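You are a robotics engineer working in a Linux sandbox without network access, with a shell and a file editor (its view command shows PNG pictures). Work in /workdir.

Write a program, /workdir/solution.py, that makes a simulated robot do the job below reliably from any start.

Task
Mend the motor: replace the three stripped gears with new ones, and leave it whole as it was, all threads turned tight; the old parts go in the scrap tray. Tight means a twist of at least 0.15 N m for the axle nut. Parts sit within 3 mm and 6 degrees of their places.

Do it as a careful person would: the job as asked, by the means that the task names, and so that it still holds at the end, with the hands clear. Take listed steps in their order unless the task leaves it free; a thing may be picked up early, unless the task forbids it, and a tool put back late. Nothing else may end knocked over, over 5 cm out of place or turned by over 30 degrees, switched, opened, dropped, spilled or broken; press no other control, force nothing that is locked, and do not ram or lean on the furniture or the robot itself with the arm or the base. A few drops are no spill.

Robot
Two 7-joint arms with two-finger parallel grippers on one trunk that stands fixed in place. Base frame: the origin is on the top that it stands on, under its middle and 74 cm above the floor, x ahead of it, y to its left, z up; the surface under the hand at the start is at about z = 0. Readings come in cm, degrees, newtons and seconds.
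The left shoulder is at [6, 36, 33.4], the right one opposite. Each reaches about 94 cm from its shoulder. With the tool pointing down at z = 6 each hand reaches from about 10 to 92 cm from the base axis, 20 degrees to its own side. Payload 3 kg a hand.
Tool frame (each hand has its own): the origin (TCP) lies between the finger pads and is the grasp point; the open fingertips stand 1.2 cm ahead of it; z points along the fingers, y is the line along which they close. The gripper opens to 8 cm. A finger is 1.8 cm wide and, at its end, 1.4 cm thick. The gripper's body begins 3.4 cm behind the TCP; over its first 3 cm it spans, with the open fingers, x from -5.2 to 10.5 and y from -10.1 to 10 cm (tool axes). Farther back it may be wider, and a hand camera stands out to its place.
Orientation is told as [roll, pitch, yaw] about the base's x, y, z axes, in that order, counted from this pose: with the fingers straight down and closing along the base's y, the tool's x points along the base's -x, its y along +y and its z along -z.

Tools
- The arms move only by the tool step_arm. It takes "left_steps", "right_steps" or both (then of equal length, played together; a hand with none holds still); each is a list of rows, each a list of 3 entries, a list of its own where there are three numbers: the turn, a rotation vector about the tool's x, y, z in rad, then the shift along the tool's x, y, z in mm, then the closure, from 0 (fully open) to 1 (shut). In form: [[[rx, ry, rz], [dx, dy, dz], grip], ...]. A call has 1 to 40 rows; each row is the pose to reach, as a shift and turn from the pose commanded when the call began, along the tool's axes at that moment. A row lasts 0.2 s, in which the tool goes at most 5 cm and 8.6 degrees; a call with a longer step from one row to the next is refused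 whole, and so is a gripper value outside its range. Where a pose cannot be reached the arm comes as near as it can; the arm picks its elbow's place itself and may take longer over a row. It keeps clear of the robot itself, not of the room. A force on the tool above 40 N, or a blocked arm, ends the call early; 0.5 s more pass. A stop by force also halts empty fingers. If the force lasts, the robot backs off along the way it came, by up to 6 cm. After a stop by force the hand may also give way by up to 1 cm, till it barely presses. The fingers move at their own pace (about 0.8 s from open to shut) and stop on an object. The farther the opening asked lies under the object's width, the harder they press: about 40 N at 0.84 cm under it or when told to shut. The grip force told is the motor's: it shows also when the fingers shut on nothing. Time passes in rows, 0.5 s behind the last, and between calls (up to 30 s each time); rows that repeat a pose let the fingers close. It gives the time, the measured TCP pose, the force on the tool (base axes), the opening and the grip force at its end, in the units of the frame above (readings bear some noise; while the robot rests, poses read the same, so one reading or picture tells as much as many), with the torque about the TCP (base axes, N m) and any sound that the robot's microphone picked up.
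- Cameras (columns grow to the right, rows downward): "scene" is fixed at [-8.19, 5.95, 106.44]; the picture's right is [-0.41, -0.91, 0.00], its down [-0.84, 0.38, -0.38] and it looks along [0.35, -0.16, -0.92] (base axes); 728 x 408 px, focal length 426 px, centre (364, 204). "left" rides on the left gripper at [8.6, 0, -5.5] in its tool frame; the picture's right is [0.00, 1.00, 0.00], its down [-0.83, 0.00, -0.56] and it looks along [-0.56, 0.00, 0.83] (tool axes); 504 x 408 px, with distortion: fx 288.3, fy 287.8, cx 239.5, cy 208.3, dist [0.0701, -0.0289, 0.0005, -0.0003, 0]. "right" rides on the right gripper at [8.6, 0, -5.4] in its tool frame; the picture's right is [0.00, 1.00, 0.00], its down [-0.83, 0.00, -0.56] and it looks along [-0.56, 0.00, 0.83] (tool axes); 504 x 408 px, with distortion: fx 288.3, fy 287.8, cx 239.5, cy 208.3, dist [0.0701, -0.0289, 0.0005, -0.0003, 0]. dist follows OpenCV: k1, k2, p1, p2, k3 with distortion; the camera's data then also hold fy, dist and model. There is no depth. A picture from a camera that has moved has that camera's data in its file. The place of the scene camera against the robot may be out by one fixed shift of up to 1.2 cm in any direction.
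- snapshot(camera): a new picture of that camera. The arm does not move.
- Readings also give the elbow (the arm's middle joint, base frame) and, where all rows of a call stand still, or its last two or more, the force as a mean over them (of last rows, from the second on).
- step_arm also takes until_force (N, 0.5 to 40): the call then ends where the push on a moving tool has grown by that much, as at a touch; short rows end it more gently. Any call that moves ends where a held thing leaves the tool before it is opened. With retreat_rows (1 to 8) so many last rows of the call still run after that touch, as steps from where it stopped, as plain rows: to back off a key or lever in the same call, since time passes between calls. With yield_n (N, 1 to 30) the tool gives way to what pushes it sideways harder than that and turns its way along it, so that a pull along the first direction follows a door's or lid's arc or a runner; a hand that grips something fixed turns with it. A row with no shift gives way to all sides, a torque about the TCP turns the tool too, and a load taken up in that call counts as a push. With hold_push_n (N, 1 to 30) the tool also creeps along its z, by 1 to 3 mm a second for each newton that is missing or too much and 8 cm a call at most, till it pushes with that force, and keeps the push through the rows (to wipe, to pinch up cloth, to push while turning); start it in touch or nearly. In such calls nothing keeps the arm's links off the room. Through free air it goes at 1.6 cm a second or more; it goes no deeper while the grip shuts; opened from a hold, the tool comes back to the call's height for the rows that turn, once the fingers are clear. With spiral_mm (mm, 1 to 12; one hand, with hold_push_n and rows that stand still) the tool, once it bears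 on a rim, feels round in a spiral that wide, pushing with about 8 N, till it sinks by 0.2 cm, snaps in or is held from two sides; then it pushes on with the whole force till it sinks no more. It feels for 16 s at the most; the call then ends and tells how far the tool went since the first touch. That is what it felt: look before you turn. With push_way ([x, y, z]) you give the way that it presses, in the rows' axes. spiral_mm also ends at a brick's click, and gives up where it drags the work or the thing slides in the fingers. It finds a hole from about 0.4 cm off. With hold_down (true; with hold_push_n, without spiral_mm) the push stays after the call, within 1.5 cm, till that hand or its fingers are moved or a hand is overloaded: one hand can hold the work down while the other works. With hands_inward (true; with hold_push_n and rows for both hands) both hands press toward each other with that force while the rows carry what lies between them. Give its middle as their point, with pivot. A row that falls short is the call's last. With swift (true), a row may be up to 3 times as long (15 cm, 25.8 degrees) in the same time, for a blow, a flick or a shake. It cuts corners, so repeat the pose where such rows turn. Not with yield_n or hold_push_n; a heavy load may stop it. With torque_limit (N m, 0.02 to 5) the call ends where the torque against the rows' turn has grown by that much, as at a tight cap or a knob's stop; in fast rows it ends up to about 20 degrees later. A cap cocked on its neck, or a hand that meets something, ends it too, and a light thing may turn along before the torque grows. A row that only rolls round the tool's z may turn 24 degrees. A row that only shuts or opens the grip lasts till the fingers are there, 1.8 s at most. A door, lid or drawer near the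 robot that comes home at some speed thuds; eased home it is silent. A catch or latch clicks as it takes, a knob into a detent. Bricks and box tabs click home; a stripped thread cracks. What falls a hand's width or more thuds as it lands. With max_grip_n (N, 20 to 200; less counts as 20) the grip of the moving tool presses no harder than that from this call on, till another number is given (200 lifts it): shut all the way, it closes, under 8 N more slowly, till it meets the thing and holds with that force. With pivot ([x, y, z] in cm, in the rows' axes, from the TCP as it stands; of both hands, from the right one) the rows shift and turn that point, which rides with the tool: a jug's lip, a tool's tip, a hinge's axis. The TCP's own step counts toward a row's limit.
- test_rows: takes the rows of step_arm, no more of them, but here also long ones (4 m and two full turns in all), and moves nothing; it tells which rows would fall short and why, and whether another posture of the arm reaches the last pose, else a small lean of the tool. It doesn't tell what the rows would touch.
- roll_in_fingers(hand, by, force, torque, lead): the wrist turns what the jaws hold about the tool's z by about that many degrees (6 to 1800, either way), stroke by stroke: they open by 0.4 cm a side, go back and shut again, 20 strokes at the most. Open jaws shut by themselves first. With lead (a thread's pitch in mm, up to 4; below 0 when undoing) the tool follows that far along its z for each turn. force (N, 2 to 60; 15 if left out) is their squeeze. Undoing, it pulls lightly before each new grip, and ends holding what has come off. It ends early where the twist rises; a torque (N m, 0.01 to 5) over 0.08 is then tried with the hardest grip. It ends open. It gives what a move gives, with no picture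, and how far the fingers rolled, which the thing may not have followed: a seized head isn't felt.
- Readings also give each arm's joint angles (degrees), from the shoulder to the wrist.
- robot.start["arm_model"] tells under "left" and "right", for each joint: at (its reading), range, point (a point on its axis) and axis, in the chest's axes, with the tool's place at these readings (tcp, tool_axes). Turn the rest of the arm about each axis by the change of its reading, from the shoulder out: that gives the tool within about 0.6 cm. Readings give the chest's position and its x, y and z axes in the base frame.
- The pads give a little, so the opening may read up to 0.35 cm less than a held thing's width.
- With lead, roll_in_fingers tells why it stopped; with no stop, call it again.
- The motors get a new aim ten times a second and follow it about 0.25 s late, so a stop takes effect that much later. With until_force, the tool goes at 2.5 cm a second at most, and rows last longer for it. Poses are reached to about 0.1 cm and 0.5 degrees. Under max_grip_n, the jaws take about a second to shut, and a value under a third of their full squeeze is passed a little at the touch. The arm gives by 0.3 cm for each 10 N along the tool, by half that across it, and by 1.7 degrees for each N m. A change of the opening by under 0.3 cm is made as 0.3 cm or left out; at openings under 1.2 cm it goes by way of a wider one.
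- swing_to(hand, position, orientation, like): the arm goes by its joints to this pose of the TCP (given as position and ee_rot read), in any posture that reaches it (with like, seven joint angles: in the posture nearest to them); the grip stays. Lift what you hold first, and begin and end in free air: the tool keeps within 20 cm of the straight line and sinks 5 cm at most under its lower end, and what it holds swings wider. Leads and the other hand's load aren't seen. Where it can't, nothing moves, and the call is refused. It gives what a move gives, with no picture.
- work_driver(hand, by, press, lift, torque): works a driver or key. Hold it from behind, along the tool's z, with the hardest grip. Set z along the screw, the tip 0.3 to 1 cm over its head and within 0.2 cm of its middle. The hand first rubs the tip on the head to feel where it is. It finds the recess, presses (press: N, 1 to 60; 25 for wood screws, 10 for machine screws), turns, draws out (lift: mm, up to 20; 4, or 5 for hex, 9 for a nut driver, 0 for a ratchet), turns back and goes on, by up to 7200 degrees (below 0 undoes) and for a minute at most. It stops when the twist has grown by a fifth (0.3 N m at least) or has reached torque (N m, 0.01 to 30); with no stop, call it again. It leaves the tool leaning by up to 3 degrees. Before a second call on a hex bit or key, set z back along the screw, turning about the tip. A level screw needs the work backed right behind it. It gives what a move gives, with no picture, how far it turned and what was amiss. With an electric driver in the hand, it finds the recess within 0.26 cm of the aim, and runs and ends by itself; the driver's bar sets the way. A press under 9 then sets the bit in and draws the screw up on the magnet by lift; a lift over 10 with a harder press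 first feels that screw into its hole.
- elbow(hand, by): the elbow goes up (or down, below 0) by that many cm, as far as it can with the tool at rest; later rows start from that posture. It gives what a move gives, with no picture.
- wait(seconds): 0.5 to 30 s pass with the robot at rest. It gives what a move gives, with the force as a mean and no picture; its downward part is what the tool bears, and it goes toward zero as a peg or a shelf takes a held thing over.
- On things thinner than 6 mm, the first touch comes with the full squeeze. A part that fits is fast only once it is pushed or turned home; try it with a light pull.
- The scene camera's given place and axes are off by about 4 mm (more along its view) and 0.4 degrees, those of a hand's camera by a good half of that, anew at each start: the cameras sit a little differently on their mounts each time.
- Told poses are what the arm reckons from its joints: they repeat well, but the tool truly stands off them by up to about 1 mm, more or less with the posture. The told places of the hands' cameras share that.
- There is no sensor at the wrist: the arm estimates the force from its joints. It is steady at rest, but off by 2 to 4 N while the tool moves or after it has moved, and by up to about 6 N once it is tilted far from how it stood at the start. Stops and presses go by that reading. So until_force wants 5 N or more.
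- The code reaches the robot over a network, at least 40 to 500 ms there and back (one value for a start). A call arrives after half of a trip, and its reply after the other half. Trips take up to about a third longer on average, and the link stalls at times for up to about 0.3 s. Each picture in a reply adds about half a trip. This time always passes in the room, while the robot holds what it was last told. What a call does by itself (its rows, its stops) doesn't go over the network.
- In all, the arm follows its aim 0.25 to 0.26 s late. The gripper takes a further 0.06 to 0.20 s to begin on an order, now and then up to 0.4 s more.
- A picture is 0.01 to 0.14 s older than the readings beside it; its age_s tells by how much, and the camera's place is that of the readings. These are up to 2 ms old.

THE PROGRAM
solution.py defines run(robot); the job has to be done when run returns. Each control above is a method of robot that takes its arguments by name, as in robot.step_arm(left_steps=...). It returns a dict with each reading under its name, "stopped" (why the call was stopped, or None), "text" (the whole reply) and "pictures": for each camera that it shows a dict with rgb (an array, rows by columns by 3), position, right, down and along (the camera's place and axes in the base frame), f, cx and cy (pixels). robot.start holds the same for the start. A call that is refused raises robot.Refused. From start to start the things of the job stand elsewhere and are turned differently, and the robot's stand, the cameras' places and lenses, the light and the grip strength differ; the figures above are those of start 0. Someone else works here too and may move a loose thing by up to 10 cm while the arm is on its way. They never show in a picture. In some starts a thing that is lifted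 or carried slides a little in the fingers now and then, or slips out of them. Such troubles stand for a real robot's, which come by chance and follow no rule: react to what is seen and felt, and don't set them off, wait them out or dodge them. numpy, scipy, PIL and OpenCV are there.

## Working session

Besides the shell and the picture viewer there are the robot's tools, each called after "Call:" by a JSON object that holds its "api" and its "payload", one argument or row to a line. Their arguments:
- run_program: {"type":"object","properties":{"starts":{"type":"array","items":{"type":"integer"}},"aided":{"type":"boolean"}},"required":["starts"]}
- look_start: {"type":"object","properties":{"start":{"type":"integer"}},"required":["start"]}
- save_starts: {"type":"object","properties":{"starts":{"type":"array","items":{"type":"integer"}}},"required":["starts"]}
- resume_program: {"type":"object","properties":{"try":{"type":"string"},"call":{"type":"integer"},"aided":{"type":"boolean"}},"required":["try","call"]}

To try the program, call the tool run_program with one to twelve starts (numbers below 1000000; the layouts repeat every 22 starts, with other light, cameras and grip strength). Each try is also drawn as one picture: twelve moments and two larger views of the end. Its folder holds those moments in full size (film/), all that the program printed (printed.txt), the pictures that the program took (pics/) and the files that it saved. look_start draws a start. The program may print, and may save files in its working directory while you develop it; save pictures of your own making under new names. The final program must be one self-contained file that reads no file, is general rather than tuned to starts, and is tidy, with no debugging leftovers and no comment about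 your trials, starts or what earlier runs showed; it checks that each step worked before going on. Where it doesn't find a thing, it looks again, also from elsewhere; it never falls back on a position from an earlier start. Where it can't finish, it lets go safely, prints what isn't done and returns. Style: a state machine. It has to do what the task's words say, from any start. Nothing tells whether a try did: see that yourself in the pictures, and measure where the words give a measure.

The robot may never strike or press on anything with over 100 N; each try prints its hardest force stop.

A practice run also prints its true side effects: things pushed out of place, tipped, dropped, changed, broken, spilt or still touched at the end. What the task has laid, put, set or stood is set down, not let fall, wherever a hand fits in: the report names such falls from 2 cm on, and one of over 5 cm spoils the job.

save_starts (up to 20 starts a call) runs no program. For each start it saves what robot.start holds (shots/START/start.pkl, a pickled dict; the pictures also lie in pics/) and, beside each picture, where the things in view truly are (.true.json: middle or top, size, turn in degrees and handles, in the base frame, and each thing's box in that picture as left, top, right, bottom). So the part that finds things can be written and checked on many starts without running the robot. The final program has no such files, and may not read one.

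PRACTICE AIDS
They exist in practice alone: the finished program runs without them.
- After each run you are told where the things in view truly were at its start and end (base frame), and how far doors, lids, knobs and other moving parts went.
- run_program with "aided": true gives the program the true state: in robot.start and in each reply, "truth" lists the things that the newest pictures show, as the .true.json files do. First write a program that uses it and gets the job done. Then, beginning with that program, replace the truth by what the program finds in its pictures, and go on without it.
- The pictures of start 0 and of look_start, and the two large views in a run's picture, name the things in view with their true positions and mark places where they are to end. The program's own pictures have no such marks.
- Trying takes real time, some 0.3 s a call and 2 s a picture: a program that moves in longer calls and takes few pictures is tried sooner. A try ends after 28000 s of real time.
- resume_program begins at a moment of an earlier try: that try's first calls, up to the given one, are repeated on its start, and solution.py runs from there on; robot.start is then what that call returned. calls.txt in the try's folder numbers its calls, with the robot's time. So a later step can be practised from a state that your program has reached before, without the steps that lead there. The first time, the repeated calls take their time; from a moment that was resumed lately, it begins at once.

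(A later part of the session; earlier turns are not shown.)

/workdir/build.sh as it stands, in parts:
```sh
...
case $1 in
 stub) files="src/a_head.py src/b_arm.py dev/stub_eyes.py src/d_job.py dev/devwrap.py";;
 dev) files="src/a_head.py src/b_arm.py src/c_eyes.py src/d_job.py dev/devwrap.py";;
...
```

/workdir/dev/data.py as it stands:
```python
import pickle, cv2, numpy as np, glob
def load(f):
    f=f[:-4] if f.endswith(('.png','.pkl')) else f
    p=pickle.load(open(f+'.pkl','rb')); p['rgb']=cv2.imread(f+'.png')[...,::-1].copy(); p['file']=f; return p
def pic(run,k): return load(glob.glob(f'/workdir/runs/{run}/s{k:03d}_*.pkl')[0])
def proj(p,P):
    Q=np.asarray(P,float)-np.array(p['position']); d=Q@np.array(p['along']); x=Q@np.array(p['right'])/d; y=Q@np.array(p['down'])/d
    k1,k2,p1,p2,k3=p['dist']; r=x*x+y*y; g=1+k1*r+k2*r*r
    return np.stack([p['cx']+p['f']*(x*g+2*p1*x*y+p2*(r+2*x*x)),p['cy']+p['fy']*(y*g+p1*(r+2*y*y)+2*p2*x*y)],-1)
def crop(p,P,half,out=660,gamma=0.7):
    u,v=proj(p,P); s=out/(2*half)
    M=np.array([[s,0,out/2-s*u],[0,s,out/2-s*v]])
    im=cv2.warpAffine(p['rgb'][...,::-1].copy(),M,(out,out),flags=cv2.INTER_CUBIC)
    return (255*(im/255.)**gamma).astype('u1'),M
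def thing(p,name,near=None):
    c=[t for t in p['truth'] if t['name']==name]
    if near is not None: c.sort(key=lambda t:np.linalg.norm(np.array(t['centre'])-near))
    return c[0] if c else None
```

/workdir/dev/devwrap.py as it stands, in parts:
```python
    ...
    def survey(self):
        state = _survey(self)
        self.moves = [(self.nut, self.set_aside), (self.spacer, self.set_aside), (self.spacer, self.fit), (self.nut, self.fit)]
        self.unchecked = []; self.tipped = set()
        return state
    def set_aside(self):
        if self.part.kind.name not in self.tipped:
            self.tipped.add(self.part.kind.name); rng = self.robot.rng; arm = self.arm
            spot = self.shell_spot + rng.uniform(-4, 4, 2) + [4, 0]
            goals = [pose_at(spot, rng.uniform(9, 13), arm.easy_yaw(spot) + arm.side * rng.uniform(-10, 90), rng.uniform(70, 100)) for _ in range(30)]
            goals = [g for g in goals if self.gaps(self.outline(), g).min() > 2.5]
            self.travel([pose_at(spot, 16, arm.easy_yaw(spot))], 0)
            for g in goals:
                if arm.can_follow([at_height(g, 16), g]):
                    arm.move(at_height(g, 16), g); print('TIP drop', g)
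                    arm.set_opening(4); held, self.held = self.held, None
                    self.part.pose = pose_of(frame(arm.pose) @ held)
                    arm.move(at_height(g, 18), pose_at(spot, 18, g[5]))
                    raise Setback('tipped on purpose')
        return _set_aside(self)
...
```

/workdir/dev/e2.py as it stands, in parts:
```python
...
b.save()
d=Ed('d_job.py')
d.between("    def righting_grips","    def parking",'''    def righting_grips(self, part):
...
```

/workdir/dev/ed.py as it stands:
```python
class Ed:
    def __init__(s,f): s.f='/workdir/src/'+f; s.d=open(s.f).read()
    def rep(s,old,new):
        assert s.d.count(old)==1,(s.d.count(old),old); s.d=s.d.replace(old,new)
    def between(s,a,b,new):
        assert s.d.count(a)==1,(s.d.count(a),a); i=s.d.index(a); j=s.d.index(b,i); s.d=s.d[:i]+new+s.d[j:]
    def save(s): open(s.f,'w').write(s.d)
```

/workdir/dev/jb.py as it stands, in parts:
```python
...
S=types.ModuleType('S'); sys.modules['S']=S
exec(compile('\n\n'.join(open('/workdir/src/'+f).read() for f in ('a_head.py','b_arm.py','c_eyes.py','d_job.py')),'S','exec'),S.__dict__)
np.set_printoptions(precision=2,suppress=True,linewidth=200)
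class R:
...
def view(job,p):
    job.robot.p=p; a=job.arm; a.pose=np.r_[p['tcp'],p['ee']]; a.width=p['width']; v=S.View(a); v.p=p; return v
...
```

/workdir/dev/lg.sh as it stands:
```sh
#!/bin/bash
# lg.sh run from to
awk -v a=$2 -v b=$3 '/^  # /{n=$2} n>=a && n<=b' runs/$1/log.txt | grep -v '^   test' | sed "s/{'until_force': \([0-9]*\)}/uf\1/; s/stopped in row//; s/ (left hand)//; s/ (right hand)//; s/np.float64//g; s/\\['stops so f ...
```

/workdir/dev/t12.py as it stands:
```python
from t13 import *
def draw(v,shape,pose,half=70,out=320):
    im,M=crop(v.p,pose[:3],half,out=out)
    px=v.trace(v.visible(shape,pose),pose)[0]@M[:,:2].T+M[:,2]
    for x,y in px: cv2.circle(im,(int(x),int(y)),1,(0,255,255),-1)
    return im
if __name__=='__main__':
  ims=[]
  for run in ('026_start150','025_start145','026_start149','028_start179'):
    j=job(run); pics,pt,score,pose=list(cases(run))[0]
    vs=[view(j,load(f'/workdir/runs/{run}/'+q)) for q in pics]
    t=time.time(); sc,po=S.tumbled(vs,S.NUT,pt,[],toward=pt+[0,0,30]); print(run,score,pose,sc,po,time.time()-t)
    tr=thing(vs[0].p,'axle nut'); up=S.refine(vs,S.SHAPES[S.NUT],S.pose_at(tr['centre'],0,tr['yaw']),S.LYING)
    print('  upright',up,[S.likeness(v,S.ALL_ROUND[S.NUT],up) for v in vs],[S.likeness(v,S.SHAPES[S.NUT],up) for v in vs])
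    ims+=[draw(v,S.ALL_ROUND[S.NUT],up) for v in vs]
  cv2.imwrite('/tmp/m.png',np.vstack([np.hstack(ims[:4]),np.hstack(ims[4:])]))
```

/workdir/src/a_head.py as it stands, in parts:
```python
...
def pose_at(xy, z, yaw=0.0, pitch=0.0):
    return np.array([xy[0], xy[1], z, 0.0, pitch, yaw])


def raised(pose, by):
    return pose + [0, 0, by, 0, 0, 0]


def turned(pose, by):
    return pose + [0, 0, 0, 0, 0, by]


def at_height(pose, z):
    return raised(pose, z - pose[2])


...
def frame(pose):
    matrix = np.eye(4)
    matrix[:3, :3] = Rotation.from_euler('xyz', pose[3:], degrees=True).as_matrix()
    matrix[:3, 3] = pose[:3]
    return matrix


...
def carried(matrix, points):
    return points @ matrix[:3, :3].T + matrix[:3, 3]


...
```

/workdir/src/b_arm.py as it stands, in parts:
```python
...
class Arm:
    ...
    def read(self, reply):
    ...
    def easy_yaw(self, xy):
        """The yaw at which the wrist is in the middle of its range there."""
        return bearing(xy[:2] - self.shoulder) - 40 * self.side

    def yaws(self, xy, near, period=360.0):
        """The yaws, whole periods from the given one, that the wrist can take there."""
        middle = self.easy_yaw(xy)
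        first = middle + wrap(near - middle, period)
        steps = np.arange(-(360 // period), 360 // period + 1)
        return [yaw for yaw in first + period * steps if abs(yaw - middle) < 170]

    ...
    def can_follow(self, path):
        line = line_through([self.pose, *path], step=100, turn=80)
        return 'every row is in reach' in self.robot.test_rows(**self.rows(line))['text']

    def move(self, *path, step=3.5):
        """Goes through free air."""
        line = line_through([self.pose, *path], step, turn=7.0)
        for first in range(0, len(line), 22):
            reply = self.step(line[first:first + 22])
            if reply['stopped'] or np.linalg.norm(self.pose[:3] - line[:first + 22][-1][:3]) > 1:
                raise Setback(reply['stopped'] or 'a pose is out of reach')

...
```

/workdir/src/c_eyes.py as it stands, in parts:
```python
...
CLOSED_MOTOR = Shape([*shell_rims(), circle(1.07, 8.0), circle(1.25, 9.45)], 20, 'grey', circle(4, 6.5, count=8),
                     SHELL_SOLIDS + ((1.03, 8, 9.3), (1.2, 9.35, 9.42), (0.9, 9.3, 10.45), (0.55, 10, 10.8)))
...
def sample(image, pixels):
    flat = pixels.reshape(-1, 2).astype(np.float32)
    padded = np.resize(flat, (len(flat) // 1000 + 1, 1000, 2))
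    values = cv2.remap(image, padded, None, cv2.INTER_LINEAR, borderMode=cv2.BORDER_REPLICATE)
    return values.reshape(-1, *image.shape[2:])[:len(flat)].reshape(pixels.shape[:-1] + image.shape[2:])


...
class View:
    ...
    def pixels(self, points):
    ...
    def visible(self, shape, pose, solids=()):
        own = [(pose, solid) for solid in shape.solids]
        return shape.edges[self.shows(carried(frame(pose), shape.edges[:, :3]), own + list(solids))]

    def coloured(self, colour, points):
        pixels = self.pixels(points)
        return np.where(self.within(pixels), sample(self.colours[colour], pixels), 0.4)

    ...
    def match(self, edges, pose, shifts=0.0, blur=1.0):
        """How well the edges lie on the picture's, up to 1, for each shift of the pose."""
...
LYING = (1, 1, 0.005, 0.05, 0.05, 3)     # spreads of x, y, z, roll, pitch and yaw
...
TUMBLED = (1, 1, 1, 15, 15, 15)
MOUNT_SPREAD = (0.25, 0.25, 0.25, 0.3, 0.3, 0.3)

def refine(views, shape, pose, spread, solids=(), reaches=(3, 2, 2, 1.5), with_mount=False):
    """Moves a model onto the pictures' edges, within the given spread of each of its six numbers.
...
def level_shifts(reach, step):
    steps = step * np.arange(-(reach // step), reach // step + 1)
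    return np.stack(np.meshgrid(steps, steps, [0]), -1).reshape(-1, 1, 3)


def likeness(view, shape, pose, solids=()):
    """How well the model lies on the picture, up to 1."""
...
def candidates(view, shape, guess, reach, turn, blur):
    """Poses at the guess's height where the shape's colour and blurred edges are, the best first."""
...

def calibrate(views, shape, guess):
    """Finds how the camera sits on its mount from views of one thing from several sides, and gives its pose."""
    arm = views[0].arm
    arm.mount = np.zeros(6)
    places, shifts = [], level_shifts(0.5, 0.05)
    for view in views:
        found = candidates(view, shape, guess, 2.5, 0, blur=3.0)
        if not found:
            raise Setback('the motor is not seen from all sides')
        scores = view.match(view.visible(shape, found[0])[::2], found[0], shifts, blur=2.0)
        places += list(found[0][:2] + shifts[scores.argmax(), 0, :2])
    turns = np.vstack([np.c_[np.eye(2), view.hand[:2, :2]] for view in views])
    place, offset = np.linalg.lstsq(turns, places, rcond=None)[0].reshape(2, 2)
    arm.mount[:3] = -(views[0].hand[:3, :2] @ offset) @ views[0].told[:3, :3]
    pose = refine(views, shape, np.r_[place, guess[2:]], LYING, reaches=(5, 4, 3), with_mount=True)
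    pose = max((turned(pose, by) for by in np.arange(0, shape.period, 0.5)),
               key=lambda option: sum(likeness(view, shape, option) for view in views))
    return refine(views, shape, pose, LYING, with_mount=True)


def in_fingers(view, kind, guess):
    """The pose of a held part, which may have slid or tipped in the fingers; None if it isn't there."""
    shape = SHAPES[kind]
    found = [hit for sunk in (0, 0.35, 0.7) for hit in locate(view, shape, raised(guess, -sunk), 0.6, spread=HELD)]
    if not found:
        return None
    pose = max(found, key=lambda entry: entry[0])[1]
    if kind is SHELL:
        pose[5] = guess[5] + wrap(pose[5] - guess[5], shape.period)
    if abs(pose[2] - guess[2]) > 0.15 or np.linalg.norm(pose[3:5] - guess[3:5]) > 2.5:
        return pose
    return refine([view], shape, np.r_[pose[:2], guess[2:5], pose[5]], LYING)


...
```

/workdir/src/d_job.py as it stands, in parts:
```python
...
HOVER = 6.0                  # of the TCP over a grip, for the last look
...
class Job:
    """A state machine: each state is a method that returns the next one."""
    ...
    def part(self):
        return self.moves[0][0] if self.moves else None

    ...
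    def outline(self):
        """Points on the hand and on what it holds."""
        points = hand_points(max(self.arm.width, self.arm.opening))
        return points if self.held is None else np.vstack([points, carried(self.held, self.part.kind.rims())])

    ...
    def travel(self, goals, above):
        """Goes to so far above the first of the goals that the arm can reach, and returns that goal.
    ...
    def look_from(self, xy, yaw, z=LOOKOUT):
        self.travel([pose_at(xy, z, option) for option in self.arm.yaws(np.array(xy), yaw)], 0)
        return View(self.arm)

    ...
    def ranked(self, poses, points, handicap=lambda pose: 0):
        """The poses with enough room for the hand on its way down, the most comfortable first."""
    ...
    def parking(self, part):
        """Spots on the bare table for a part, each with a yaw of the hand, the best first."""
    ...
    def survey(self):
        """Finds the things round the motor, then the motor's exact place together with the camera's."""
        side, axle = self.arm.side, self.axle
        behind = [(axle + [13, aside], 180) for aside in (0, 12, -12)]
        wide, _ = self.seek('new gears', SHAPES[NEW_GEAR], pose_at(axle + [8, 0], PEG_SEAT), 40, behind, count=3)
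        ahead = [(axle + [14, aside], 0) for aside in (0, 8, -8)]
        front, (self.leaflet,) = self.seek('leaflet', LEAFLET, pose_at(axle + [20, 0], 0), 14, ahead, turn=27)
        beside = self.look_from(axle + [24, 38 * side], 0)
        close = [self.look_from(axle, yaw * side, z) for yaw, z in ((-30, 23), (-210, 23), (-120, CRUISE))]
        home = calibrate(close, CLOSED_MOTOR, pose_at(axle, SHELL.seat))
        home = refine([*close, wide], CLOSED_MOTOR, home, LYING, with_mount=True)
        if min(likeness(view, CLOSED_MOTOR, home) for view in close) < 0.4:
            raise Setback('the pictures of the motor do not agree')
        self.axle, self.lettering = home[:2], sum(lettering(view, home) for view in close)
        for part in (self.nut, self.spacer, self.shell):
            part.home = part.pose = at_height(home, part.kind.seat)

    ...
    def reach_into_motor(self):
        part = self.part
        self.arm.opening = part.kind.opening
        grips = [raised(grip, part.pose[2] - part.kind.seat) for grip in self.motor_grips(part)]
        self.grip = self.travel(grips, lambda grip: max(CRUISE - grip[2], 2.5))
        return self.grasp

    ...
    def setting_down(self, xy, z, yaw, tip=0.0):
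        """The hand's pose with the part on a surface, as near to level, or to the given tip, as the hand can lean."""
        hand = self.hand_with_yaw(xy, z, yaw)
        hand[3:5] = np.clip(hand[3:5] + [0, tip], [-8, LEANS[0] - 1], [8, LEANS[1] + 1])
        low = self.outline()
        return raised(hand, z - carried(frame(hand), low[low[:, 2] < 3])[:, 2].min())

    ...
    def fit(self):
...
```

View /workdir/runs/031_start208/film.png

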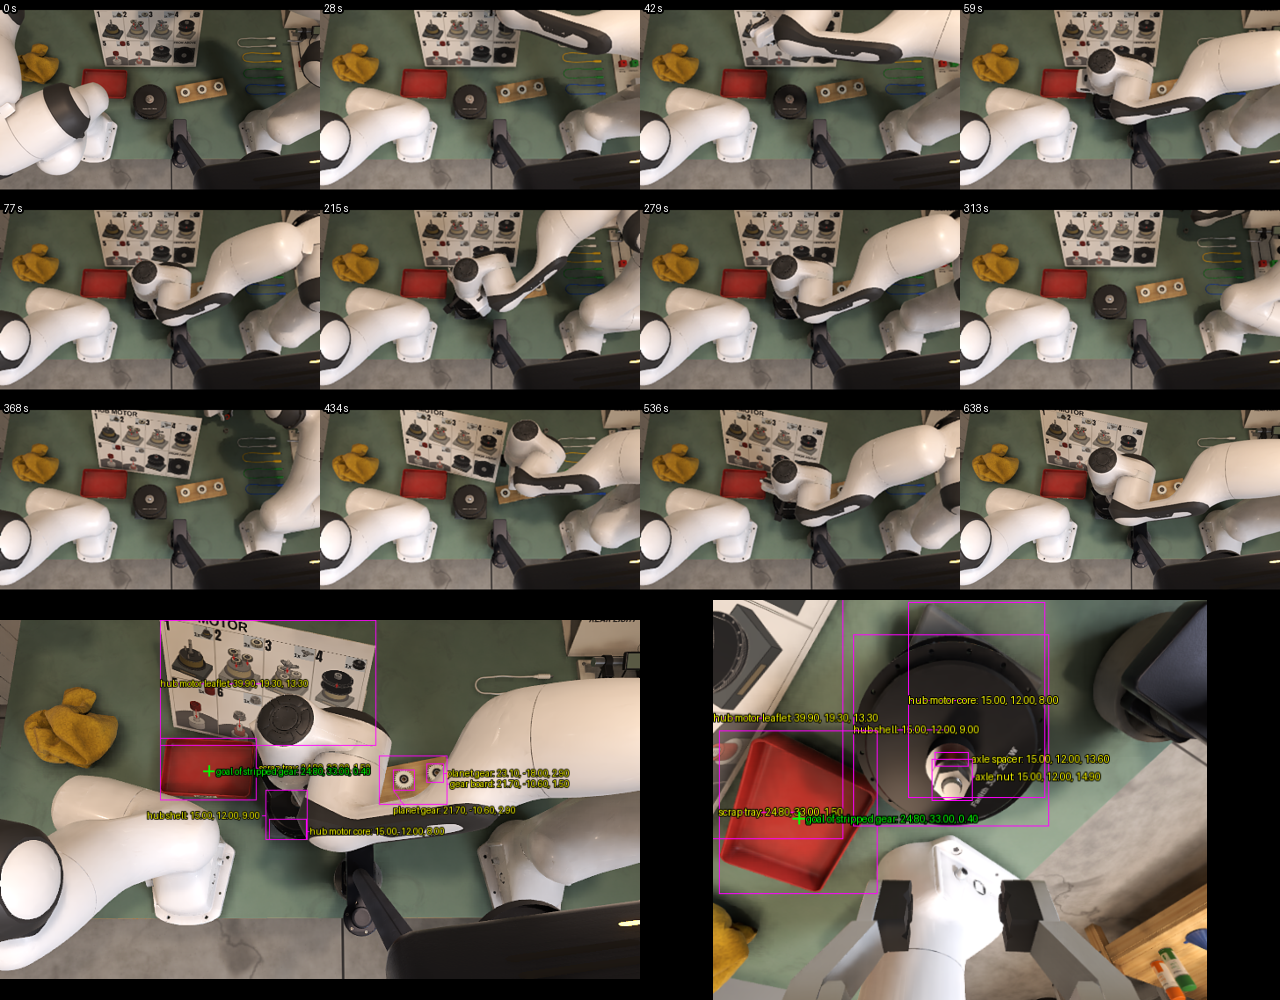

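```bash
cd /workdir/dev && cat > t15.py <<'P'
from jb import *
from t12 import draw
import sys
run=sys.argv[1]; k0=int(sys.argv[2])
j=S.Job(R()); ps=[pic(run,k) for k in range(k0,k0+6)]; j.arm=j.arms[ps[0]['cam']]
j.arm.camera_place=np.mean([S.carried(np.linalg.inv(S.frame(np.r_[p['tcp'],p['ee']])),np.array(p['position'])) for p in ps],0)
vs=[view(j,p) for p in ps]; close=vs[3:]; print([p['file'][-22:] for p in ps])
home=S.calibrate(close,S.CLOSED_MOTOR,S.pose_at(ps[-1]['tcp'],5)); home=S.refine([*close,vs[0]],S.CLOSED_MOTOR,home,S.LYING,with_mount=True)
print(home,j.arm.mount)
for v in close:
    f=S.carried(S.frame(home),S.CLOSED_MOTOR.face); e=v.visible(S.CLOSED_MOTOR,home)
    print(S.likeness(v,S.CLOSED_MOTOR,home),v.match(e,home),v.coloured('grey',f),len(e)/len(S.CLOSED_MOTOR.edges), S.sample(v.image,v.pixels(f)).mean(0))
cv2.imwrite('/tmp/m.png',np.hstack([draw(v,S.CLOSED_MOTOR,S.raised(home,0),half=200,out=420) for v in close]))
P
python t15.py 031_start190 1; cd ..; ./dev/lg.sh 031_start195 33 42 200;  ./dev/lg.sh 031_start191 112 118 200; ./dev/lg.sh 031_start194 34 46 170; grep -A3 -m1 "STATE set_aside" runs/031_start194/log.txt | cut -c1-200
```

```text
['rt190/s001_survey_axle', 'rt190/s002_survey_axle', 'rt190/s003_survey_axle', 'rt190/s004_survey_axle', 'rt190/s005_survey_axle', 'rt190/s006_survey_axle']
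[14.96 -8.02  5.   -0.01 -0.01  8.56] [-0.19 -0.13 -0.03 -0.29 -0.14 -0.09]
0.41376284965540117 0.41376284965540117 [1. 1. 1. 1. 1. 1. 1. 1.] 0.907843137254902 [48.07 41.77 38.68]
0.3842836378743675 0.3842836378743675 [1. 1. 1. 1. 1. 1. 1. 1.] 0.9058823529411765 [58.48 51.92 49.36]
0.3024332491322857 0.3024332491322857 [1. 1. 1. 1. 1. 1. 1. 1.] 0.8588235294117647 [103.48  97.05  94.35]
  # 33 193.3 r312 roll_in_fingers {'by': -1080, 'force': 30, 'lead': -1.75} [15.01,-7.98,16.65] [0.6,-1.0,10.1] [3.4,1.8,-0.4] 2.96 [40.1,0.2,38.5,146.5,-2.1,34.0,90.4]  ['fingers rolled: -890.0', 'st
  # 34 236.9 r384 roll_in_fingers {'by': -1080, 'force': 30, 'lead': -1.75} [14.95,-7.94,17.28] [0.7,-0.7,10.0] [1.9,-0.3,-1.2] 1.83 [39.1,-1.1,39.7,146.4,-0.1,35.0,88.8] STOP it has come off its thre
STATE lift axle nut
  # 35 238.6 r387   [14.92,-7.91,19.81] [0.6,-0.7,10.0] [3.5,1.0,1.5] 1.83 [39.7,-5.5,39.4,145.7,4.4,39.3,85.5]  
  # 36 239.4 r389   [14.93,-7.91,20.31] [0.7,-0.7,10.0] [0.2,0.9,-2.2] 1.83 [39.9,-6.3,39.2,145.5,5.0,40.1,85.1]  
  # 37 243.9 r398   [14.95,-7.98,20.34] [-0.1,-0.1,-118.2] [2.1,0.7,-0.6] 1.83 [48.8,-5.8,30.0,145.9,4.7,39.3,-43.2]  
  # 38 244.9 r399 elbow {'by': 15} [14.97,-7.98,20.33] [-0.1,0.0,-118.3] [2.3,1.3,0.3] 1.83 [48.8,-5.8,30.0,145.8,4.7,39.3,-43.3]  ['left hand out of reach, approached as far as the arm can: row 1']
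STATE carry axle nut
   pic s007_carry_axle (call 39)
  . HELD [-0.   -0.01 -1.55 -0.7   0.7  -0.01] [ 0.14 -0.03 -1.55 -0.7   0.7   0.35]
STATE set_aside axle nut
  # 41 249.0 r406   [33.71,11.01,20.23] [-0.2,-0.3,-83.7] [2.5,0.9,0.2] 0.0 [31.1,-18.0,11.7,159.4,6.4,38.3,-46.5] STOP  13: the held thing left the tool ['heard: thud']
set_aside: the part has left the fingers
STATE recover axle nut
   pic s008_recover_axle (call 42)
  # 112 345.5 r483   [52.27,49.47,6.36] [0.0,0.3,-65.1] [0.7,1.2,1.5] 2.09 [6.2,21.4,-19.5,139.5,18.8,21.4,-94.8]  
STATE carry spacer
   pic s019_carry_spacer (call 113)
  . HELD [ 0.02  0.05 -1.29 -0.23 -0.22 65.2 ] [ 0.04  0.02 -1.29 -0.23 -0.22 65.19]
STATE set_aside spacer
  # 115 348.2 r489   [51.96,50.02,7.21] [-0.1,0.3,-73.0] [1.9,-1.8,1.0] 2.09 [4.6,19.7,-19.0,140.1,16.1,22.1,-101.4]  
   pic s020_set_aside_spacer (call 116)
  . HELD [ 0.04  0.02 -1.29 -0.23 -0.22 65.19] [ 0.03  0.05 -1.29 -0.23 -0.22 65.19]
  # 117 349.8 r491   [51.94,49.97,4.72] [-0.1,0.3,-72.9] [1.7,0.2,-0.2] 0.0 [2.3,23.6,-16.1,139.3,18.9,19.1,-103.4] STOP  2: the held thing left the tool 
set_aside: the part has left the fingers
STATE recover spacer
   pic s021_recover_spacer (call 118)
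  # 34 240.1 r363 roll_in_fingers {'by': -1080, 'force': 30, 'lead': -1.75} [15.02,-7.94,17.45] [0.0,0.3,20.1] [0.1,-0.4,-0.3] 1.85 [38.7,-1.7,39.8,146.9,2.4,34.3,96.6] S
STATE lift axle nut
  # 35 241.9 r366   [14.99,-7.94,19.94] [0.0,0.3,20.1] [-1.1,-0.8,-0.5] 1.85 [39.4,-5.9,39.4,146.1,6.6,38.6,93.6]  
  # 36 242.9 r367   [15.0,-7.95,20.45] [-0.1,0.3,20.1] [-1.4,-1.0,-0.4] 1.85 [39.6,-6.8,39.3,145.9,7.2,39.5,93.1]  
  # 37 247.6 r373   [15.0,-8.0,20.41] [-0.1,-0.1,-118.2] [-0.8,0.3,2.5] 1.85 [49.1,-5.9,29.6,145.8,4.8,39.4,-43.3]  
  # 38 248.7 r375 elbow {'by': 15} [15.01,-8.0,20.41] [-0.1,-0.1,-118.1] [-0.7,0.3,2.5] 1.85 [49.1,-5.9,29.7,145.8,4.8,39.4,-43.2]  ['left hand out of reach, approached a
STATE carry axle nut
   pic s007_carry_axle (call 39)
  . HELD [-0.05 -0.02 -1.55  0.   -0.3   0.  ] [ 0.01  0.   -1.55 -0.   -0.3  -0.44]
STATE set_aside axle nut
  # 41 254.9 r386   [43.19,22.6,16.18] [0.0,0.1,-60.2] [-1.3,-0.6,0.2] 1.85 [16.2,-7.3,3.8,156.8,0.9,30.6,-41.0]  
  # 43 259.7 r393   [53.99,34.06,7.52] [0.1,0.0,-2.6] [0.4,-1.1,-0.6] 1.85 [5.5,17.9,-2.8,140.7,2.2,21.5,-1.8]  
   pic s008_set_aside_axle (call 44)
  . HELD [ 0.01  0.   -1.55 -0.   -0.3  -0.44] [ 0.01 -0.01 -1.55  0.   -0.29  0.37]
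  # 45 261.8 r396   [53.98,34.02,5.01] [0.0,0.1,-2.1] [1.3,-3.8,0.4] 1.85 [5.2,21.9,-2.4,139.9,2.8,18.3,-1.8]  
  # 46 264.3 r400  uf7 [53.94,34.03,2.47] [-0.1,0.5,-2.1] [-1.7,-1.8,2.5] 1.85 [4.6,26.1,-1.7,138.6,3.3,15.8,-2.3]  
STATE set_aside axle nut
  # 41 254.9 r386   [43.19,22.6,16.18] [0.0,0.1,-60.2] [-1.3,-0.6,0.2] 1.85 [16.2,-7.3,3.8,156.8,0.9,30.6,-41.0]  
  # 43 259.7 r393   [53.99,34.06,7.52] [0.1,0.0,-2.6] [0.4,-1.1,-0.6] 1.85 [5.5,17.9,-2.8,140.7,2.2,21.5,-1.8]  
   pic s008_set_aside_axle (call 44)
```

View /tmp/m.png

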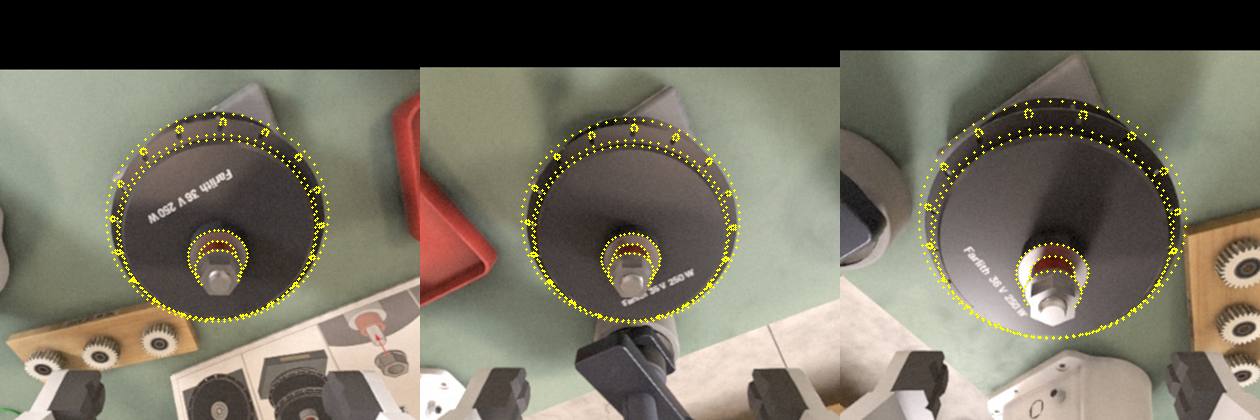

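```bash
cd /workdir; awk '/STATE set_aside/{f=1} f' runs/031_start194/log.txt | head -8 | cut -c1-220; cd dev; cat > t16.py <<'P'
from jb import *
import os
for d in sorted(glob.glob('/workdir/runs/02[5-8]*')+glob.glob('/workdir/runs/031*')):
    run=os.path.basename(d); fs=sorted(glob.glob(d+'/s*_survey_*.pkl'))[:6]
    if len(fs)<6: continue
    j=S.Job(R()); ps=[load(f) for f in fs]; j.arm=j.arms[ps[0]['cam']]
    j.arm.camera_place=np.mean([S.carried(np.linalg.inv(S.frame(np.r_[p['tcp'],p['ee']])),np.array(p['position'])) for p in ps],0)
    vs=[view(j,p) for p in ps]; close=vs[3:]
    try: home=S.calibrate(close,S.CLOSED_MOTOR,S.pose_at(ps[-1]['tcp'],5))
    except Exception as e: print(run,e); continue
    home=S.refine([*close,vs[0]],S.CLOSED_MOTOR,home,S.LYING,with_mount=True)
    sh=S.level_shifts(0.5,0.04); off=[np.linalg.norm(sh[v.match(v.visible(S.CLOSED_MOTOR,home)[::2],home,sh).argmax()]) for v in close]
    print(run[-3:],home[[0,1]],round(home[5]%20,1),np.array([S.likeness(v,S.CLOSED_MOTOR,home) for v in close]),np.array(off),end=' | ' if int(run[-1])%2 else '\n')
P
python t16.py
```

```text
STATE set_aside axle nut
  # 41 254.9 r386   [43.19,22.6,16.18] [0.0,0.1,-60.2] [-1.3,-0.6,0.2] 1.85 [16.2,-7.3,3.8,156.8,0.9,30.6,-41.0]  
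  # 43 259.7 r393   [53.99,34.06,7.52] [0.1,0.0,-2.6] [0.4,-1.1,-0.6] 1.85 [5.5,17.9,-2.8,140.7,2.2,21.5,-1.8]  
   pic s008_set_aside_axle (call 44)
  . HELD [ 0.01  0.   -1.55 -0.   -0.3  -0.44] [ 0.01 -0.01 -1.55  0.   -0.29  0.37]
  # 45 261.8 r396   [53.98,34.02,5.01] [0.0,0.1,-2.1] [1.3,-3.8,0.4] 1.85 [5.2,21.9,-2.4,139.9,2.8,18.3,-1.8]  
  # 46 264.3 r400  {'until_force': 7} [53.94,34.03,2.47] [-0.1,0.5,-2.1] [-1.7,-1.8,2.5] 1.85 [4.6,26.1,-1.7,138.6,3.3,15.8,-2.3]  
  # 47 267.6 r403  {'until_force': 6} [54.04,34.09,1.55] [-0.2,0.3,-2.7] [-0.5,-1.9,1.7] 1.85 [4.1,27.8,-1.3,138.1,3.3,14.5,-3.0] STOP stopped in row 12 (left hand): touch 
143 [15.    1.99] 10.1 [0.62 0.6  0.62] [0.04 0.04 0.  ] | 144 [15.03  2.01] 10.3 [0.63 0.63 0.65] [0.   0.04 0.  ]
145 [14.96 -7.99] 10.0 [0.62 0.61 0.61] [0.04 0.04 0.  ] | 146 [14.97 -8.02] 10.0 [0.67 0.61 0.62] [0.   0.04 0.  ]
147 [14.99  1.98] 10.1 [0.6  0.59 0.61] [0.06 0.04 0.  ] | 148 [15.01 -7.97] 10.1 [0.62 0.6  0.59] [0.04 0.04 0.04]
149 [14.93 -7.97] 9.9 [0.64 0.61 0.61] [0.   0.04 0.  ] | 150 [15.01 -8.02] 9.8 [0.57 0.58 0.55] [0.04 0.04 0.  ]
155 [15.01 -7.98] 10.0 [0.6  0.58 0.6 ] [0.   0.04 0.  ] | 156 [14.98 -8.07] 10.0 [0.56 0.57 0.55] [0.04 0.04 0.04]
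157 [15.01  2.1 ] 10.1 [0.61 0.61 0.63] [0.04 0.04 0.  ] | 027_start158 the motor is not seen from all sides
159 [15.08 -7.91] 10.4 [0.63 0.57 0.63] [0.   0.04 0.04] | 160 [14.95 -8.  ] 9.9 [0.59 0.6  0.65] [0.   0.04 0.  ]
161 [14.93 -8.01] 9.9 [0.59 0.56 0.6 ] [0.   0.04 0.  ] | 162 [14.96  2.02] 10.2 [0.6  0.59 0.63] [0.04 0.04 0.  ]
163 [15.01 -8.01] 10.0 [0.59 0.58 0.55] [0.04 0.04 0.04] | 164 [15.   11.99] 4.7 [0.49 0.38 0.46] [0.2  0.2  0.06]
165 [14.99  2.01] 10.0 [0.61 0.62 0.63] [0.   0.04 0.  ] | 166 [15.01  2.02] 10.2 [0.64 0.59 0.63] [0.06 0.06 0.  ]
169 [14.98  1.98] 9.9 [0.63 0.57 0.62] [0.   0.06 0.  ] | 170 [15.   -8.01] 10.0 [0.6  0.6  0.59] [0.04 0.04 0.  ]
171 [14.99 -7.99] 10.1 [0.64 0.56 0.66] [0.   0.06 0.  ] | 172 [15.04 -7.99] 9.8 [0.61 0.56 0.68] [0.04 0.04 0.  ]
174 [14.99  1.94] 10.0 [0.62 0.6  0.63] [0. 0. 0.]
178 [15.   -8.01] 10.0 [0.64 0.6  0.55] [0.   0.   0.04]
179 [15.01  2.02] 10.1 [0.62 0.61 0.63] [0.   0.06 0.04] | 180 [15.02  1.97] 10.0 [0.61 0.58 0.63] [0.04 0.04 0.  ]
184 [14.94  1.95] 9.7 [0.61 0.56 0.65] [0.04 0.04 0.  ]
190 [14.96 -8.02] 8.6 [0.41 0.38 0.3 ] [0.11 0.14 0.04]
191 [14.98  1.98] 10.2 [0.6  0.56 0.62] [0.   0.04 0.  ] | 192 [14.99 -8.06] 9.9 [0.63 0.49 0.61] [0.   0.06 0.04]
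193 [15.01 -8.03] 10.0 [0.57 0.61 0.53] [0.   0.   0.04] | 194 [14.98 -7.98] 10.1 [0.62 0.61 0.57] [0.   0.04 0.  ]
195 [14.96 -7.92] 10.3 [0.6  0.59 0.57] [0.   0.   0.04] | 196 [14.98  1.95] 9.9 [0.61 0.62 0.67] [0.   0.06 0.  ]
208 [14.92 12.02] 10.1 [0.61 0.49 0.66] [0.04 0.04 0.  ]
```

```bash
cd /workdir; grep -h SURVEY runs/031_start190/log.txt runs/028_start164/log.txt | cut -c1-100; cd dev; cat > t17.py <<'P'
from jb import *
from t12 import draw
ims=[]
for run in ('031_start190','028_start164','031_start192'):
    fs=sorted(glob.glob(f'/workdir/runs/{run}/s*_survey_*.pkl'))[:6]
    j=S.Job(R()); ps=[load(f) for f in fs]; arm=j.arm=j.arms[ps[0]['cam']]
    j.arm.camera_place=np.mean([S.carried(np.linalg.inv(S.frame(np.r_[p['tcp'],p['ee']])),np.array(p['position'])) for p in ps],0)
    vs=[view(j,p) for p in ps]; views=vs[3:]; shape=S.CLOSED_MOTOR; guess=S.pose_at(ps[-1]['tcp'],5)
    L=lambda pose: print('  ',pose,arm.mount,np.array([S.likeness(v,shape,pose) for v in views]))
    print(run,guess)
    places, shifts = [], S.level_shifts(0.5, 0.05)
    for v in views:
        found = S.candidates(v, shape, guess, 2.5, 0, blur=3.0)
        scores = v.match(v.visible(shape, found[0])[::2], found[0], shifts, blur=2.0)
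        places += list(found[0][:2] + shifts[scores.argmax(), 0, :2])
    print('  places',np.array(places))
    turns = np.vstack([np.c_[np.eye(2), v.hand[:2, :2]] for v in views])
    place, offset = np.linalg.lstsq(turns, places, rcond=None)[0].reshape(2, 2)
    arm.mount[:3] = -(views[0].hand[:3, :2] @ offset) @ views[0].told[:3, :3]
    pose=np.r_[place,guess[2:]]; L(pose)
    for k in range(4): pose = S.refine(views, shape, pose, S.LYING, reaches=(5, 4, 3), with_mount=True); L(pose)
    sc=[sum(S.likeness(v, shape, S.turned(pose,by)) for v in views) for by in np.arange(0,20,1.)]; print('  ',np.array(sc))
    pose=S.turned(pose,float(np.argmax(sc)))
    for k in range(3): pose = S.refine(views, shape, pose, S.LYING, with_mount=True); L(pose)
    ims.append(draw(views[2],shape,pose,half=150,out=640))
cv2.imwrite('/tmp/m.png',np.hstack(ims[:2]))
P
python t17.py
```

```text
  . SURVEY [14.98 -8.01  5.   -0.   -0.03 12.24] [-0.32  0.04 -0.23  0.08 -0.26 -0.87] [22.84 16.98 
  . SURVEY [15.   11.97  5.   -0.14 -0.07  8.94] [-0.27  0.05 -0.18  0.08  0.34  0.05] [25.19 32.5  
031_start190 [14.91 -8.37  5.    0.    0.    0.  ]
  places [14.84 -7.94 14.71 -8.27 15.23 -8.17]
   [14.85 -8.11  5.    0.    0.    0.  ] [-0.24  0.05  0.04  0.    0.    0.  ] [0.36 0.38 0.3 ]
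   [14.93 -8.04  5.   -0.   -0.01  0.2 ] [-0.21  0.06 -0.08  0.14 -0.07  0.02] [0.43 0.4  0.34]
   [14.96 -7.98  5.    0.02 -0.04  0.29] [-0.2   0.05 -0.19  0.18 -0.15 -0.04] [0.47 0.44 0.37]
   [14.98 -7.96  5.    0.05 -0.07  0.12] [-0.18  0.16 -0.37  0.51 -0.23 -0.1 ] [0.47 0.49 0.39]
   [14.96 -8.02  5.    0.05 -0.07  0.15] [-0.15  0.11 -0.56  0.37 -0.3  -0.17] [0.54 0.51 0.46]
   [1.51 1.5  1.49 1.5  1.5  1.5  1.51 1.48 1.52 1.71 1.74 1.58 1.51 1.54 1.53 1.51 1.51 1.51 1.51 1.51]
   [14.95 -8.02  5.    0.05 -0.05  9.85] [-0.18 -0.07 -0.69 -0.31 -0.19 -0.1 ] [0.61 0.57 0.54]
   [14.94 -8.02  5.    0.05 -0.03  9.85] [-0.18 -0.08 -0.69 -0.34 -0.2  -0.1 ] [0.61 0.57 0.53]
   [14.94 -8.02  5.    0.04 -0.02  9.85] [-0.18 -0.08 -0.69 -0.34 -0.2  -0.1 ] [0.61 0.57 0.53]
028_start164 [14.96 11.82  5.    0.    0.    0.  ]
  places [15.01 12.18 15.06 11.72 14.83 11.97]
   [15.04 11.96  5.    0.    0.    0.  ] [-0.2  -0.08 -0.06  0.    0.    0.  ] [0.47 0.41 0.4 ]
   [15.02 11.96  5.   -0.09 -0.04  0.5 ] [-0.29 -0.17 -0.14 -0.27  0.21  0.18] [0.5  0.41 0.44]
   [15.03 11.95  5.   -0.17 -0.08  0.68] [-0.28 -0.16 -0.18 -0.27  0.17  0.15] [0.5  0.41 0.46]
   [15.03 11.93  5.   -0.25 -0.13  0.96] [-0.26 -0.15 -0.2  -0.2   0.1   0.1 ] [0.5  0.42 0.46]
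   [15.03 11.91  5.   -0.34 -0.17  1.12] [-0.23 -0.11 -0.24 -0.06  0.02  0.04] [0.5  0.42 0.47]
   [1.39 1.39 1.38 1.39 1.39 1.41 1.4  1.38 1.36 1.36 1.37 1.39 1.41 1.4  1.39 1.39 1.4  1.39 1.37 1.37]
   [15.06 11.86  5.   -0.36 -0.19  6.74] [-0.2  -0.09 -0.3   0.05 -0.03  0.03] [0.48 0.4  0.48]
   [15.06 11.86  5.   -0.38 -0.21  7.42] [-0.19 -0.18 -0.35 -0.16 -0.04  0.02] [0.49 0.41 0.48]
   [15.06 11.89  5.   -0.41 -0.23  7.74] [-0.24 -0.17 -0.42 -0.12  0.08  0.11] [0.52 0.42 0.46]
031_start192 [14.87 -8.23  5.    0.    0.    0.  ]
  places [15.07 -7.88 14.87 -8.18 15.07 -8.21]
   [14.96 -8.05  5.    0.    0.    0.  ] [-0.18 -0.03 -0.02  0.    0.    0.  ] [0.49 0.45 0.54]
   [14.99 -8.06  5.    0.02 -0.01  0.02] [-0.16  0.03 -0.11  0.22 -0.07  0.  ] [0.53 0.44 0.56]
   [14.99 -8.06  5.    0.04 -0.02 -0.11] [-0.15  0.03 -0.11  0.23 -0.08 -0.  ] [0.53 0.44 0.56]
   [15.   -8.06  5.    0.06 -0.03 -0.32] [-0.15  0.03 -0.11  0.23 -0.09 -0.01] [0.54 0.44 0.56]
   [15.   -8.06  5.    0.07 -0.05 -0.38] [-0.15  0.03 -0.11  0.24 -0.1  -0.02] [0.54 0.44 0.56]
   [1.54 1.53 1.54 1.52 1.48 1.54 1.55 1.55 1.51 1.63 1.77 1.66 1.53 1.55 1.56 1.53 1.51 1.53 1.56 1.55]
   [14.99 -8.06  5.    0.07 -0.04  9.62] [-0.16 -0.   -0.15  0.06 -0.06 -0.  ] [0.63 0.49 0.61]
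   [14.99 -8.06  5.    0.06 -0.03  9.62] [-0.16 -0.   -0.15  0.05 -0.07 -0.  ] [0.63 0.49 0.61]
   [14.99 -8.06  5.    0.06 -0.02  9.62] [-0.16 -0.   -0.15  0.05 -0.06 -0.  ] [0.63 0.49 0.61]
```

View /tmp/m.png

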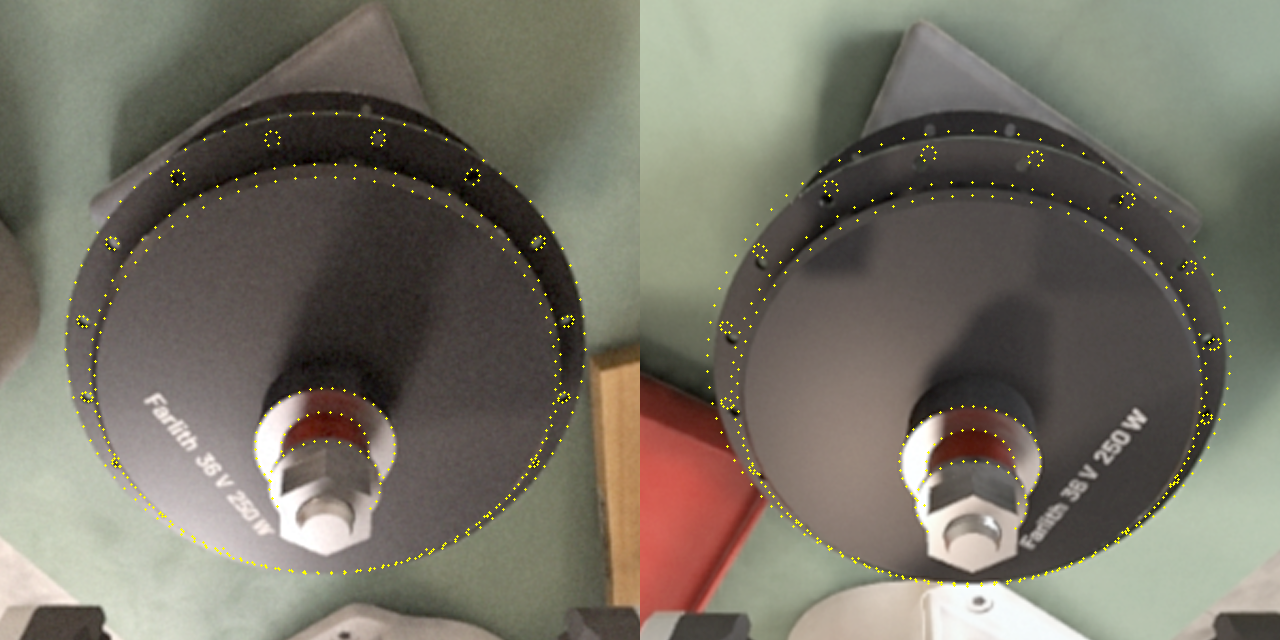

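```bash
cd /workdir/dev; cat > e3.py <<'P'
from ed import Ed
c=Ed('c_eyes.py')
c.rep("MOUNT_SPREAD = (0.25, 0.25, 0.25,","MOUNT_SPREAD = (0.25, 0.25, 0.5,")
c.between("def calibrate(","def in_fingers",'''def fit_mount(views, shape, guess, depth):
    """Fits a thing's pose and the camera's mount, beginning with the camera so far ahead of its told place."""
    arm = views[0].arm
    arm.mount = np.array([0, 0, depth, 0, 0, 0])
    places, shifts = [], level_shifts(0.5, 0.05)
    for view in views:
        found = candidates(view, shape, guess, 2.5, 0, blur=3.0) or [guess]
        scores = view.match(view.visible(shape, found[0])[::2], found[0], shifts, blur=2.0)
        places += list(found[0][:2] + shifts[scores.argmax(), 0, :2])
    turns = np.vstack([np.c_[np.eye(2), view.hand[:2, :2]] for view in views])
    place, offset = np.linalg.lstsq(turns, places, rcond=None)[0].reshape(2, 2)
    arm.mount[:3] -= (views[0].hand[:3, :2] @ offset) @ views[0].told[:3, :3]
    pose = refine(views, shape, np.r_[place, guess[2:]], LYING, reaches=(5, 4, 3), with_mount=True)
    return sum(likeness(view, shape, pose) for view in views), pose, arm.mount


def calibrate(views, shape, guess):
    """Finds how the camera sits on its mount from views of one thing from several sides, and gives its pose."""
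    fits = [fit_mount(views, shape, guess, depth) for depth in np.linspace(-1.05, 1.05, 7)]
    _, pose, views[0].arm.mount = max(fits, key=lambda fit: fit[0])
    pose = max((turned(pose, by) for by in np.arange(0, shape.period, 0.5)),
               key=lambda option: sum(likeness(view, shape, option) for view in views))
    return refine(views, shape, pose, LYING, with_mount=True)


''')
c.save()
d=Ed('d_job.py')
d.rep('''        part = self.part
        yaw = self.travel([self.setting_down(spot, 0, yaw) for spot, yaw in self.parking(part)[:30:3]], HOVER)[5]
''','''        part, spots = self.part, self.parking(self.part)
        poses = [self.setting_down(spot, 0, yaw) for spot, yaw in spots[:30:3]]
        if poses and abs(poses[0][4] - part.kind.lean) > 5:
            poses = [self.setting_down(spot, 0, yaw) for spot, _ in spots[:90:5] for yaw in self.arm.yaws(spot, 0, 30)]
            poses = self.ranked(poses, self.outline())[:20]
        yaw = self.travel(poses, HOVER)[5]
''')
d.save()
P
python e3.py; sed -i 's/np.array(off),end/np.array(off).max().round(2),j.arm.mount[2].round(2),end/' t16.py; time python t16.py
```

```text
143 [15.    1.99] 10.1 [0.62 0.6  0.62] 0.04 0.26 | 144 [15.03  2.01] 10.3 [0.63 0.63 0.65] 0.0 0.15
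145 [14.96 -7.99] 10.0 [0.62 0.61 0.61] 0.04 -0.04 | 146 [14.97 -8.02] 10.0 [0.67 0.61 0.62] 0.04 -0.26
147 [14.99  1.98] 10.1 [0.6  0.59 0.61] 0.06 -0.05 | 148 [15.01 -7.97] 10.1 [0.62 0.6  0.59] 0.04 -0.11
149 [14.94 -7.97] 9.9 [0.64 0.61 0.62] 0.04 0.47 | 150 [15.01 -8.02] 9.8 [0.57 0.58 0.55] 0.04 0.1
155 [15.01 -7.98] 10.0 [0.6  0.58 0.6 ] 0.04 -0.2 | 156 [14.98 -8.07] 10.0 [0.56 0.57 0.55] 0.04 -0.14
157 [15.01  2.1 ] 10.1 [0.61 0.61 0.63] 0.04 -0.48 | 158 [28.55  1.66] 8.8 [0.08 0.   0.01] 0.48 0.72
159 [15.08 -7.91] 10.4 [0.63 0.57 0.63] 0.04 0.38 | 160 [14.95 -8.  ] 9.9 [0.59 0.6  0.65] 0.04 -0.45
161 [14.93 -8.01] 9.9 [0.59 0.56 0.6 ] 0.04 0.12 | 162 [14.96  2.02] 10.2 [0.6  0.59 0.63] 0.04 0.19
163 [15.01 -8.01] 10.0 [0.59 0.58 0.55] 0.04 0.2 | 164 [14.98 12.02] 10.2 [0.62 0.49 0.64] 0.04 -0.7
165 [14.99  2.01] 10.0 [0.61 0.62 0.63] 0.06 0.1 | 166 [15.01  2.02] 10.2 [0.64 0.59 0.63] 0.06 -0.43
169 [14.98  1.98] 9.9 [0.63 0.57 0.62] 0.06 -0.06 | 170 [15.   -8.01] 10.0 [0.6  0.6  0.59] 0.04 0.18
171 [14.99 -7.99] 10.1 [0.64 0.56 0.66] 0.06 0.11 | 172 [15.04 -7.99] 9.8 [0.61 0.56 0.68] 0.04 0.27
174 [14.99  1.94] 10.0 [0.62 0.6  0.63] 0.0 0.0
178 [15.   -8.01] 10.0 [0.64 0.6  0.55] 0.04 -0.04
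179 [15.01  2.02] 10.1 [0.62 0.61 0.63] 0.06 0.13 | 180 [15.02  1.97] 10.0 [0.61 0.58 0.63] 0.04 -0.07
184 [14.94  1.95] 9.7 [0.61 0.56 0.65] 0.04 0.06
190 [14.94 -8.02] 10.0 [0.6  0.57 0.54] 0.04 -0.69
191 [14.98  1.98] 10.2 [0.6  0.56 0.62] 0.04 0.29 | 192 [14.99 -8.06] 9.9 [0.63 0.49 0.61] 0.06 -0.16
193 [15.01 -8.03] 10.0 [0.57 0.61 0.53] 0.04 0.01 | 194 [14.98 -7.98] 10.1 [0.62 0.61 0.57] 0.04 -0.11
195 [14.97 -7.92] 10.3 [0.6  0.59 0.57] 0.04 -0.01 | 196 [14.98  1.95] 9.9 [0.61 0.62 0.67] 0.06 -0.16
208 [14.92 12.02] 10.1 [0.61 0.49 0.66] 0.04 -0.36
real	1m54.640s
user	1m54.713s
sys	0m0.180s
```

```bash
cd /workdir/dev; python - <<'P'
from ed import Ed
d=Ed('d_job.py')
d.rep("close = [self.look_from(axle, yaw * side, z) for","close = [self.look_from(axle, yaw * side + 5 * self.setbacks, z) for")
d.save()
s=open('devwrap.py').read()
s=s.replace("arm.easy_yaw(spot) + arm.side * rng.uniform(-10, 90), rng.uniform(70, 100)) for _ in range(30)]","arm.easy_yaw(spot) + arm.side * rng.uniform(-10, 150), rng.uniform(70, 110)) for _ in range(200)]")
s=s.replace("for g in goals:\n                if arm.can_follow([at_height(g, 16), g]):\n                    arm.move(at_height(g, 16), g);","for g in goals[:20]:\n                if arm.can_follow([pose_at(spot, 16, g[5]), at_height(g, 16), g]):\n                    arm.move(pose_at(spot, 16, g[5]), at_height(g, 16), g);")
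s=s.replace("self.moves = [(self.nut, self.set_aside), (self.spacer, self.set_aside), (self.spacer, self.fit), (self.nut, self.fit)]","self.moves = [(self.nut, self.set_aside), (self.spacer, self.set_aside)]")
open('devwrap.py','w').write(s)
P
cd ..; ./build.sh dev
```

```text
(no output)
```

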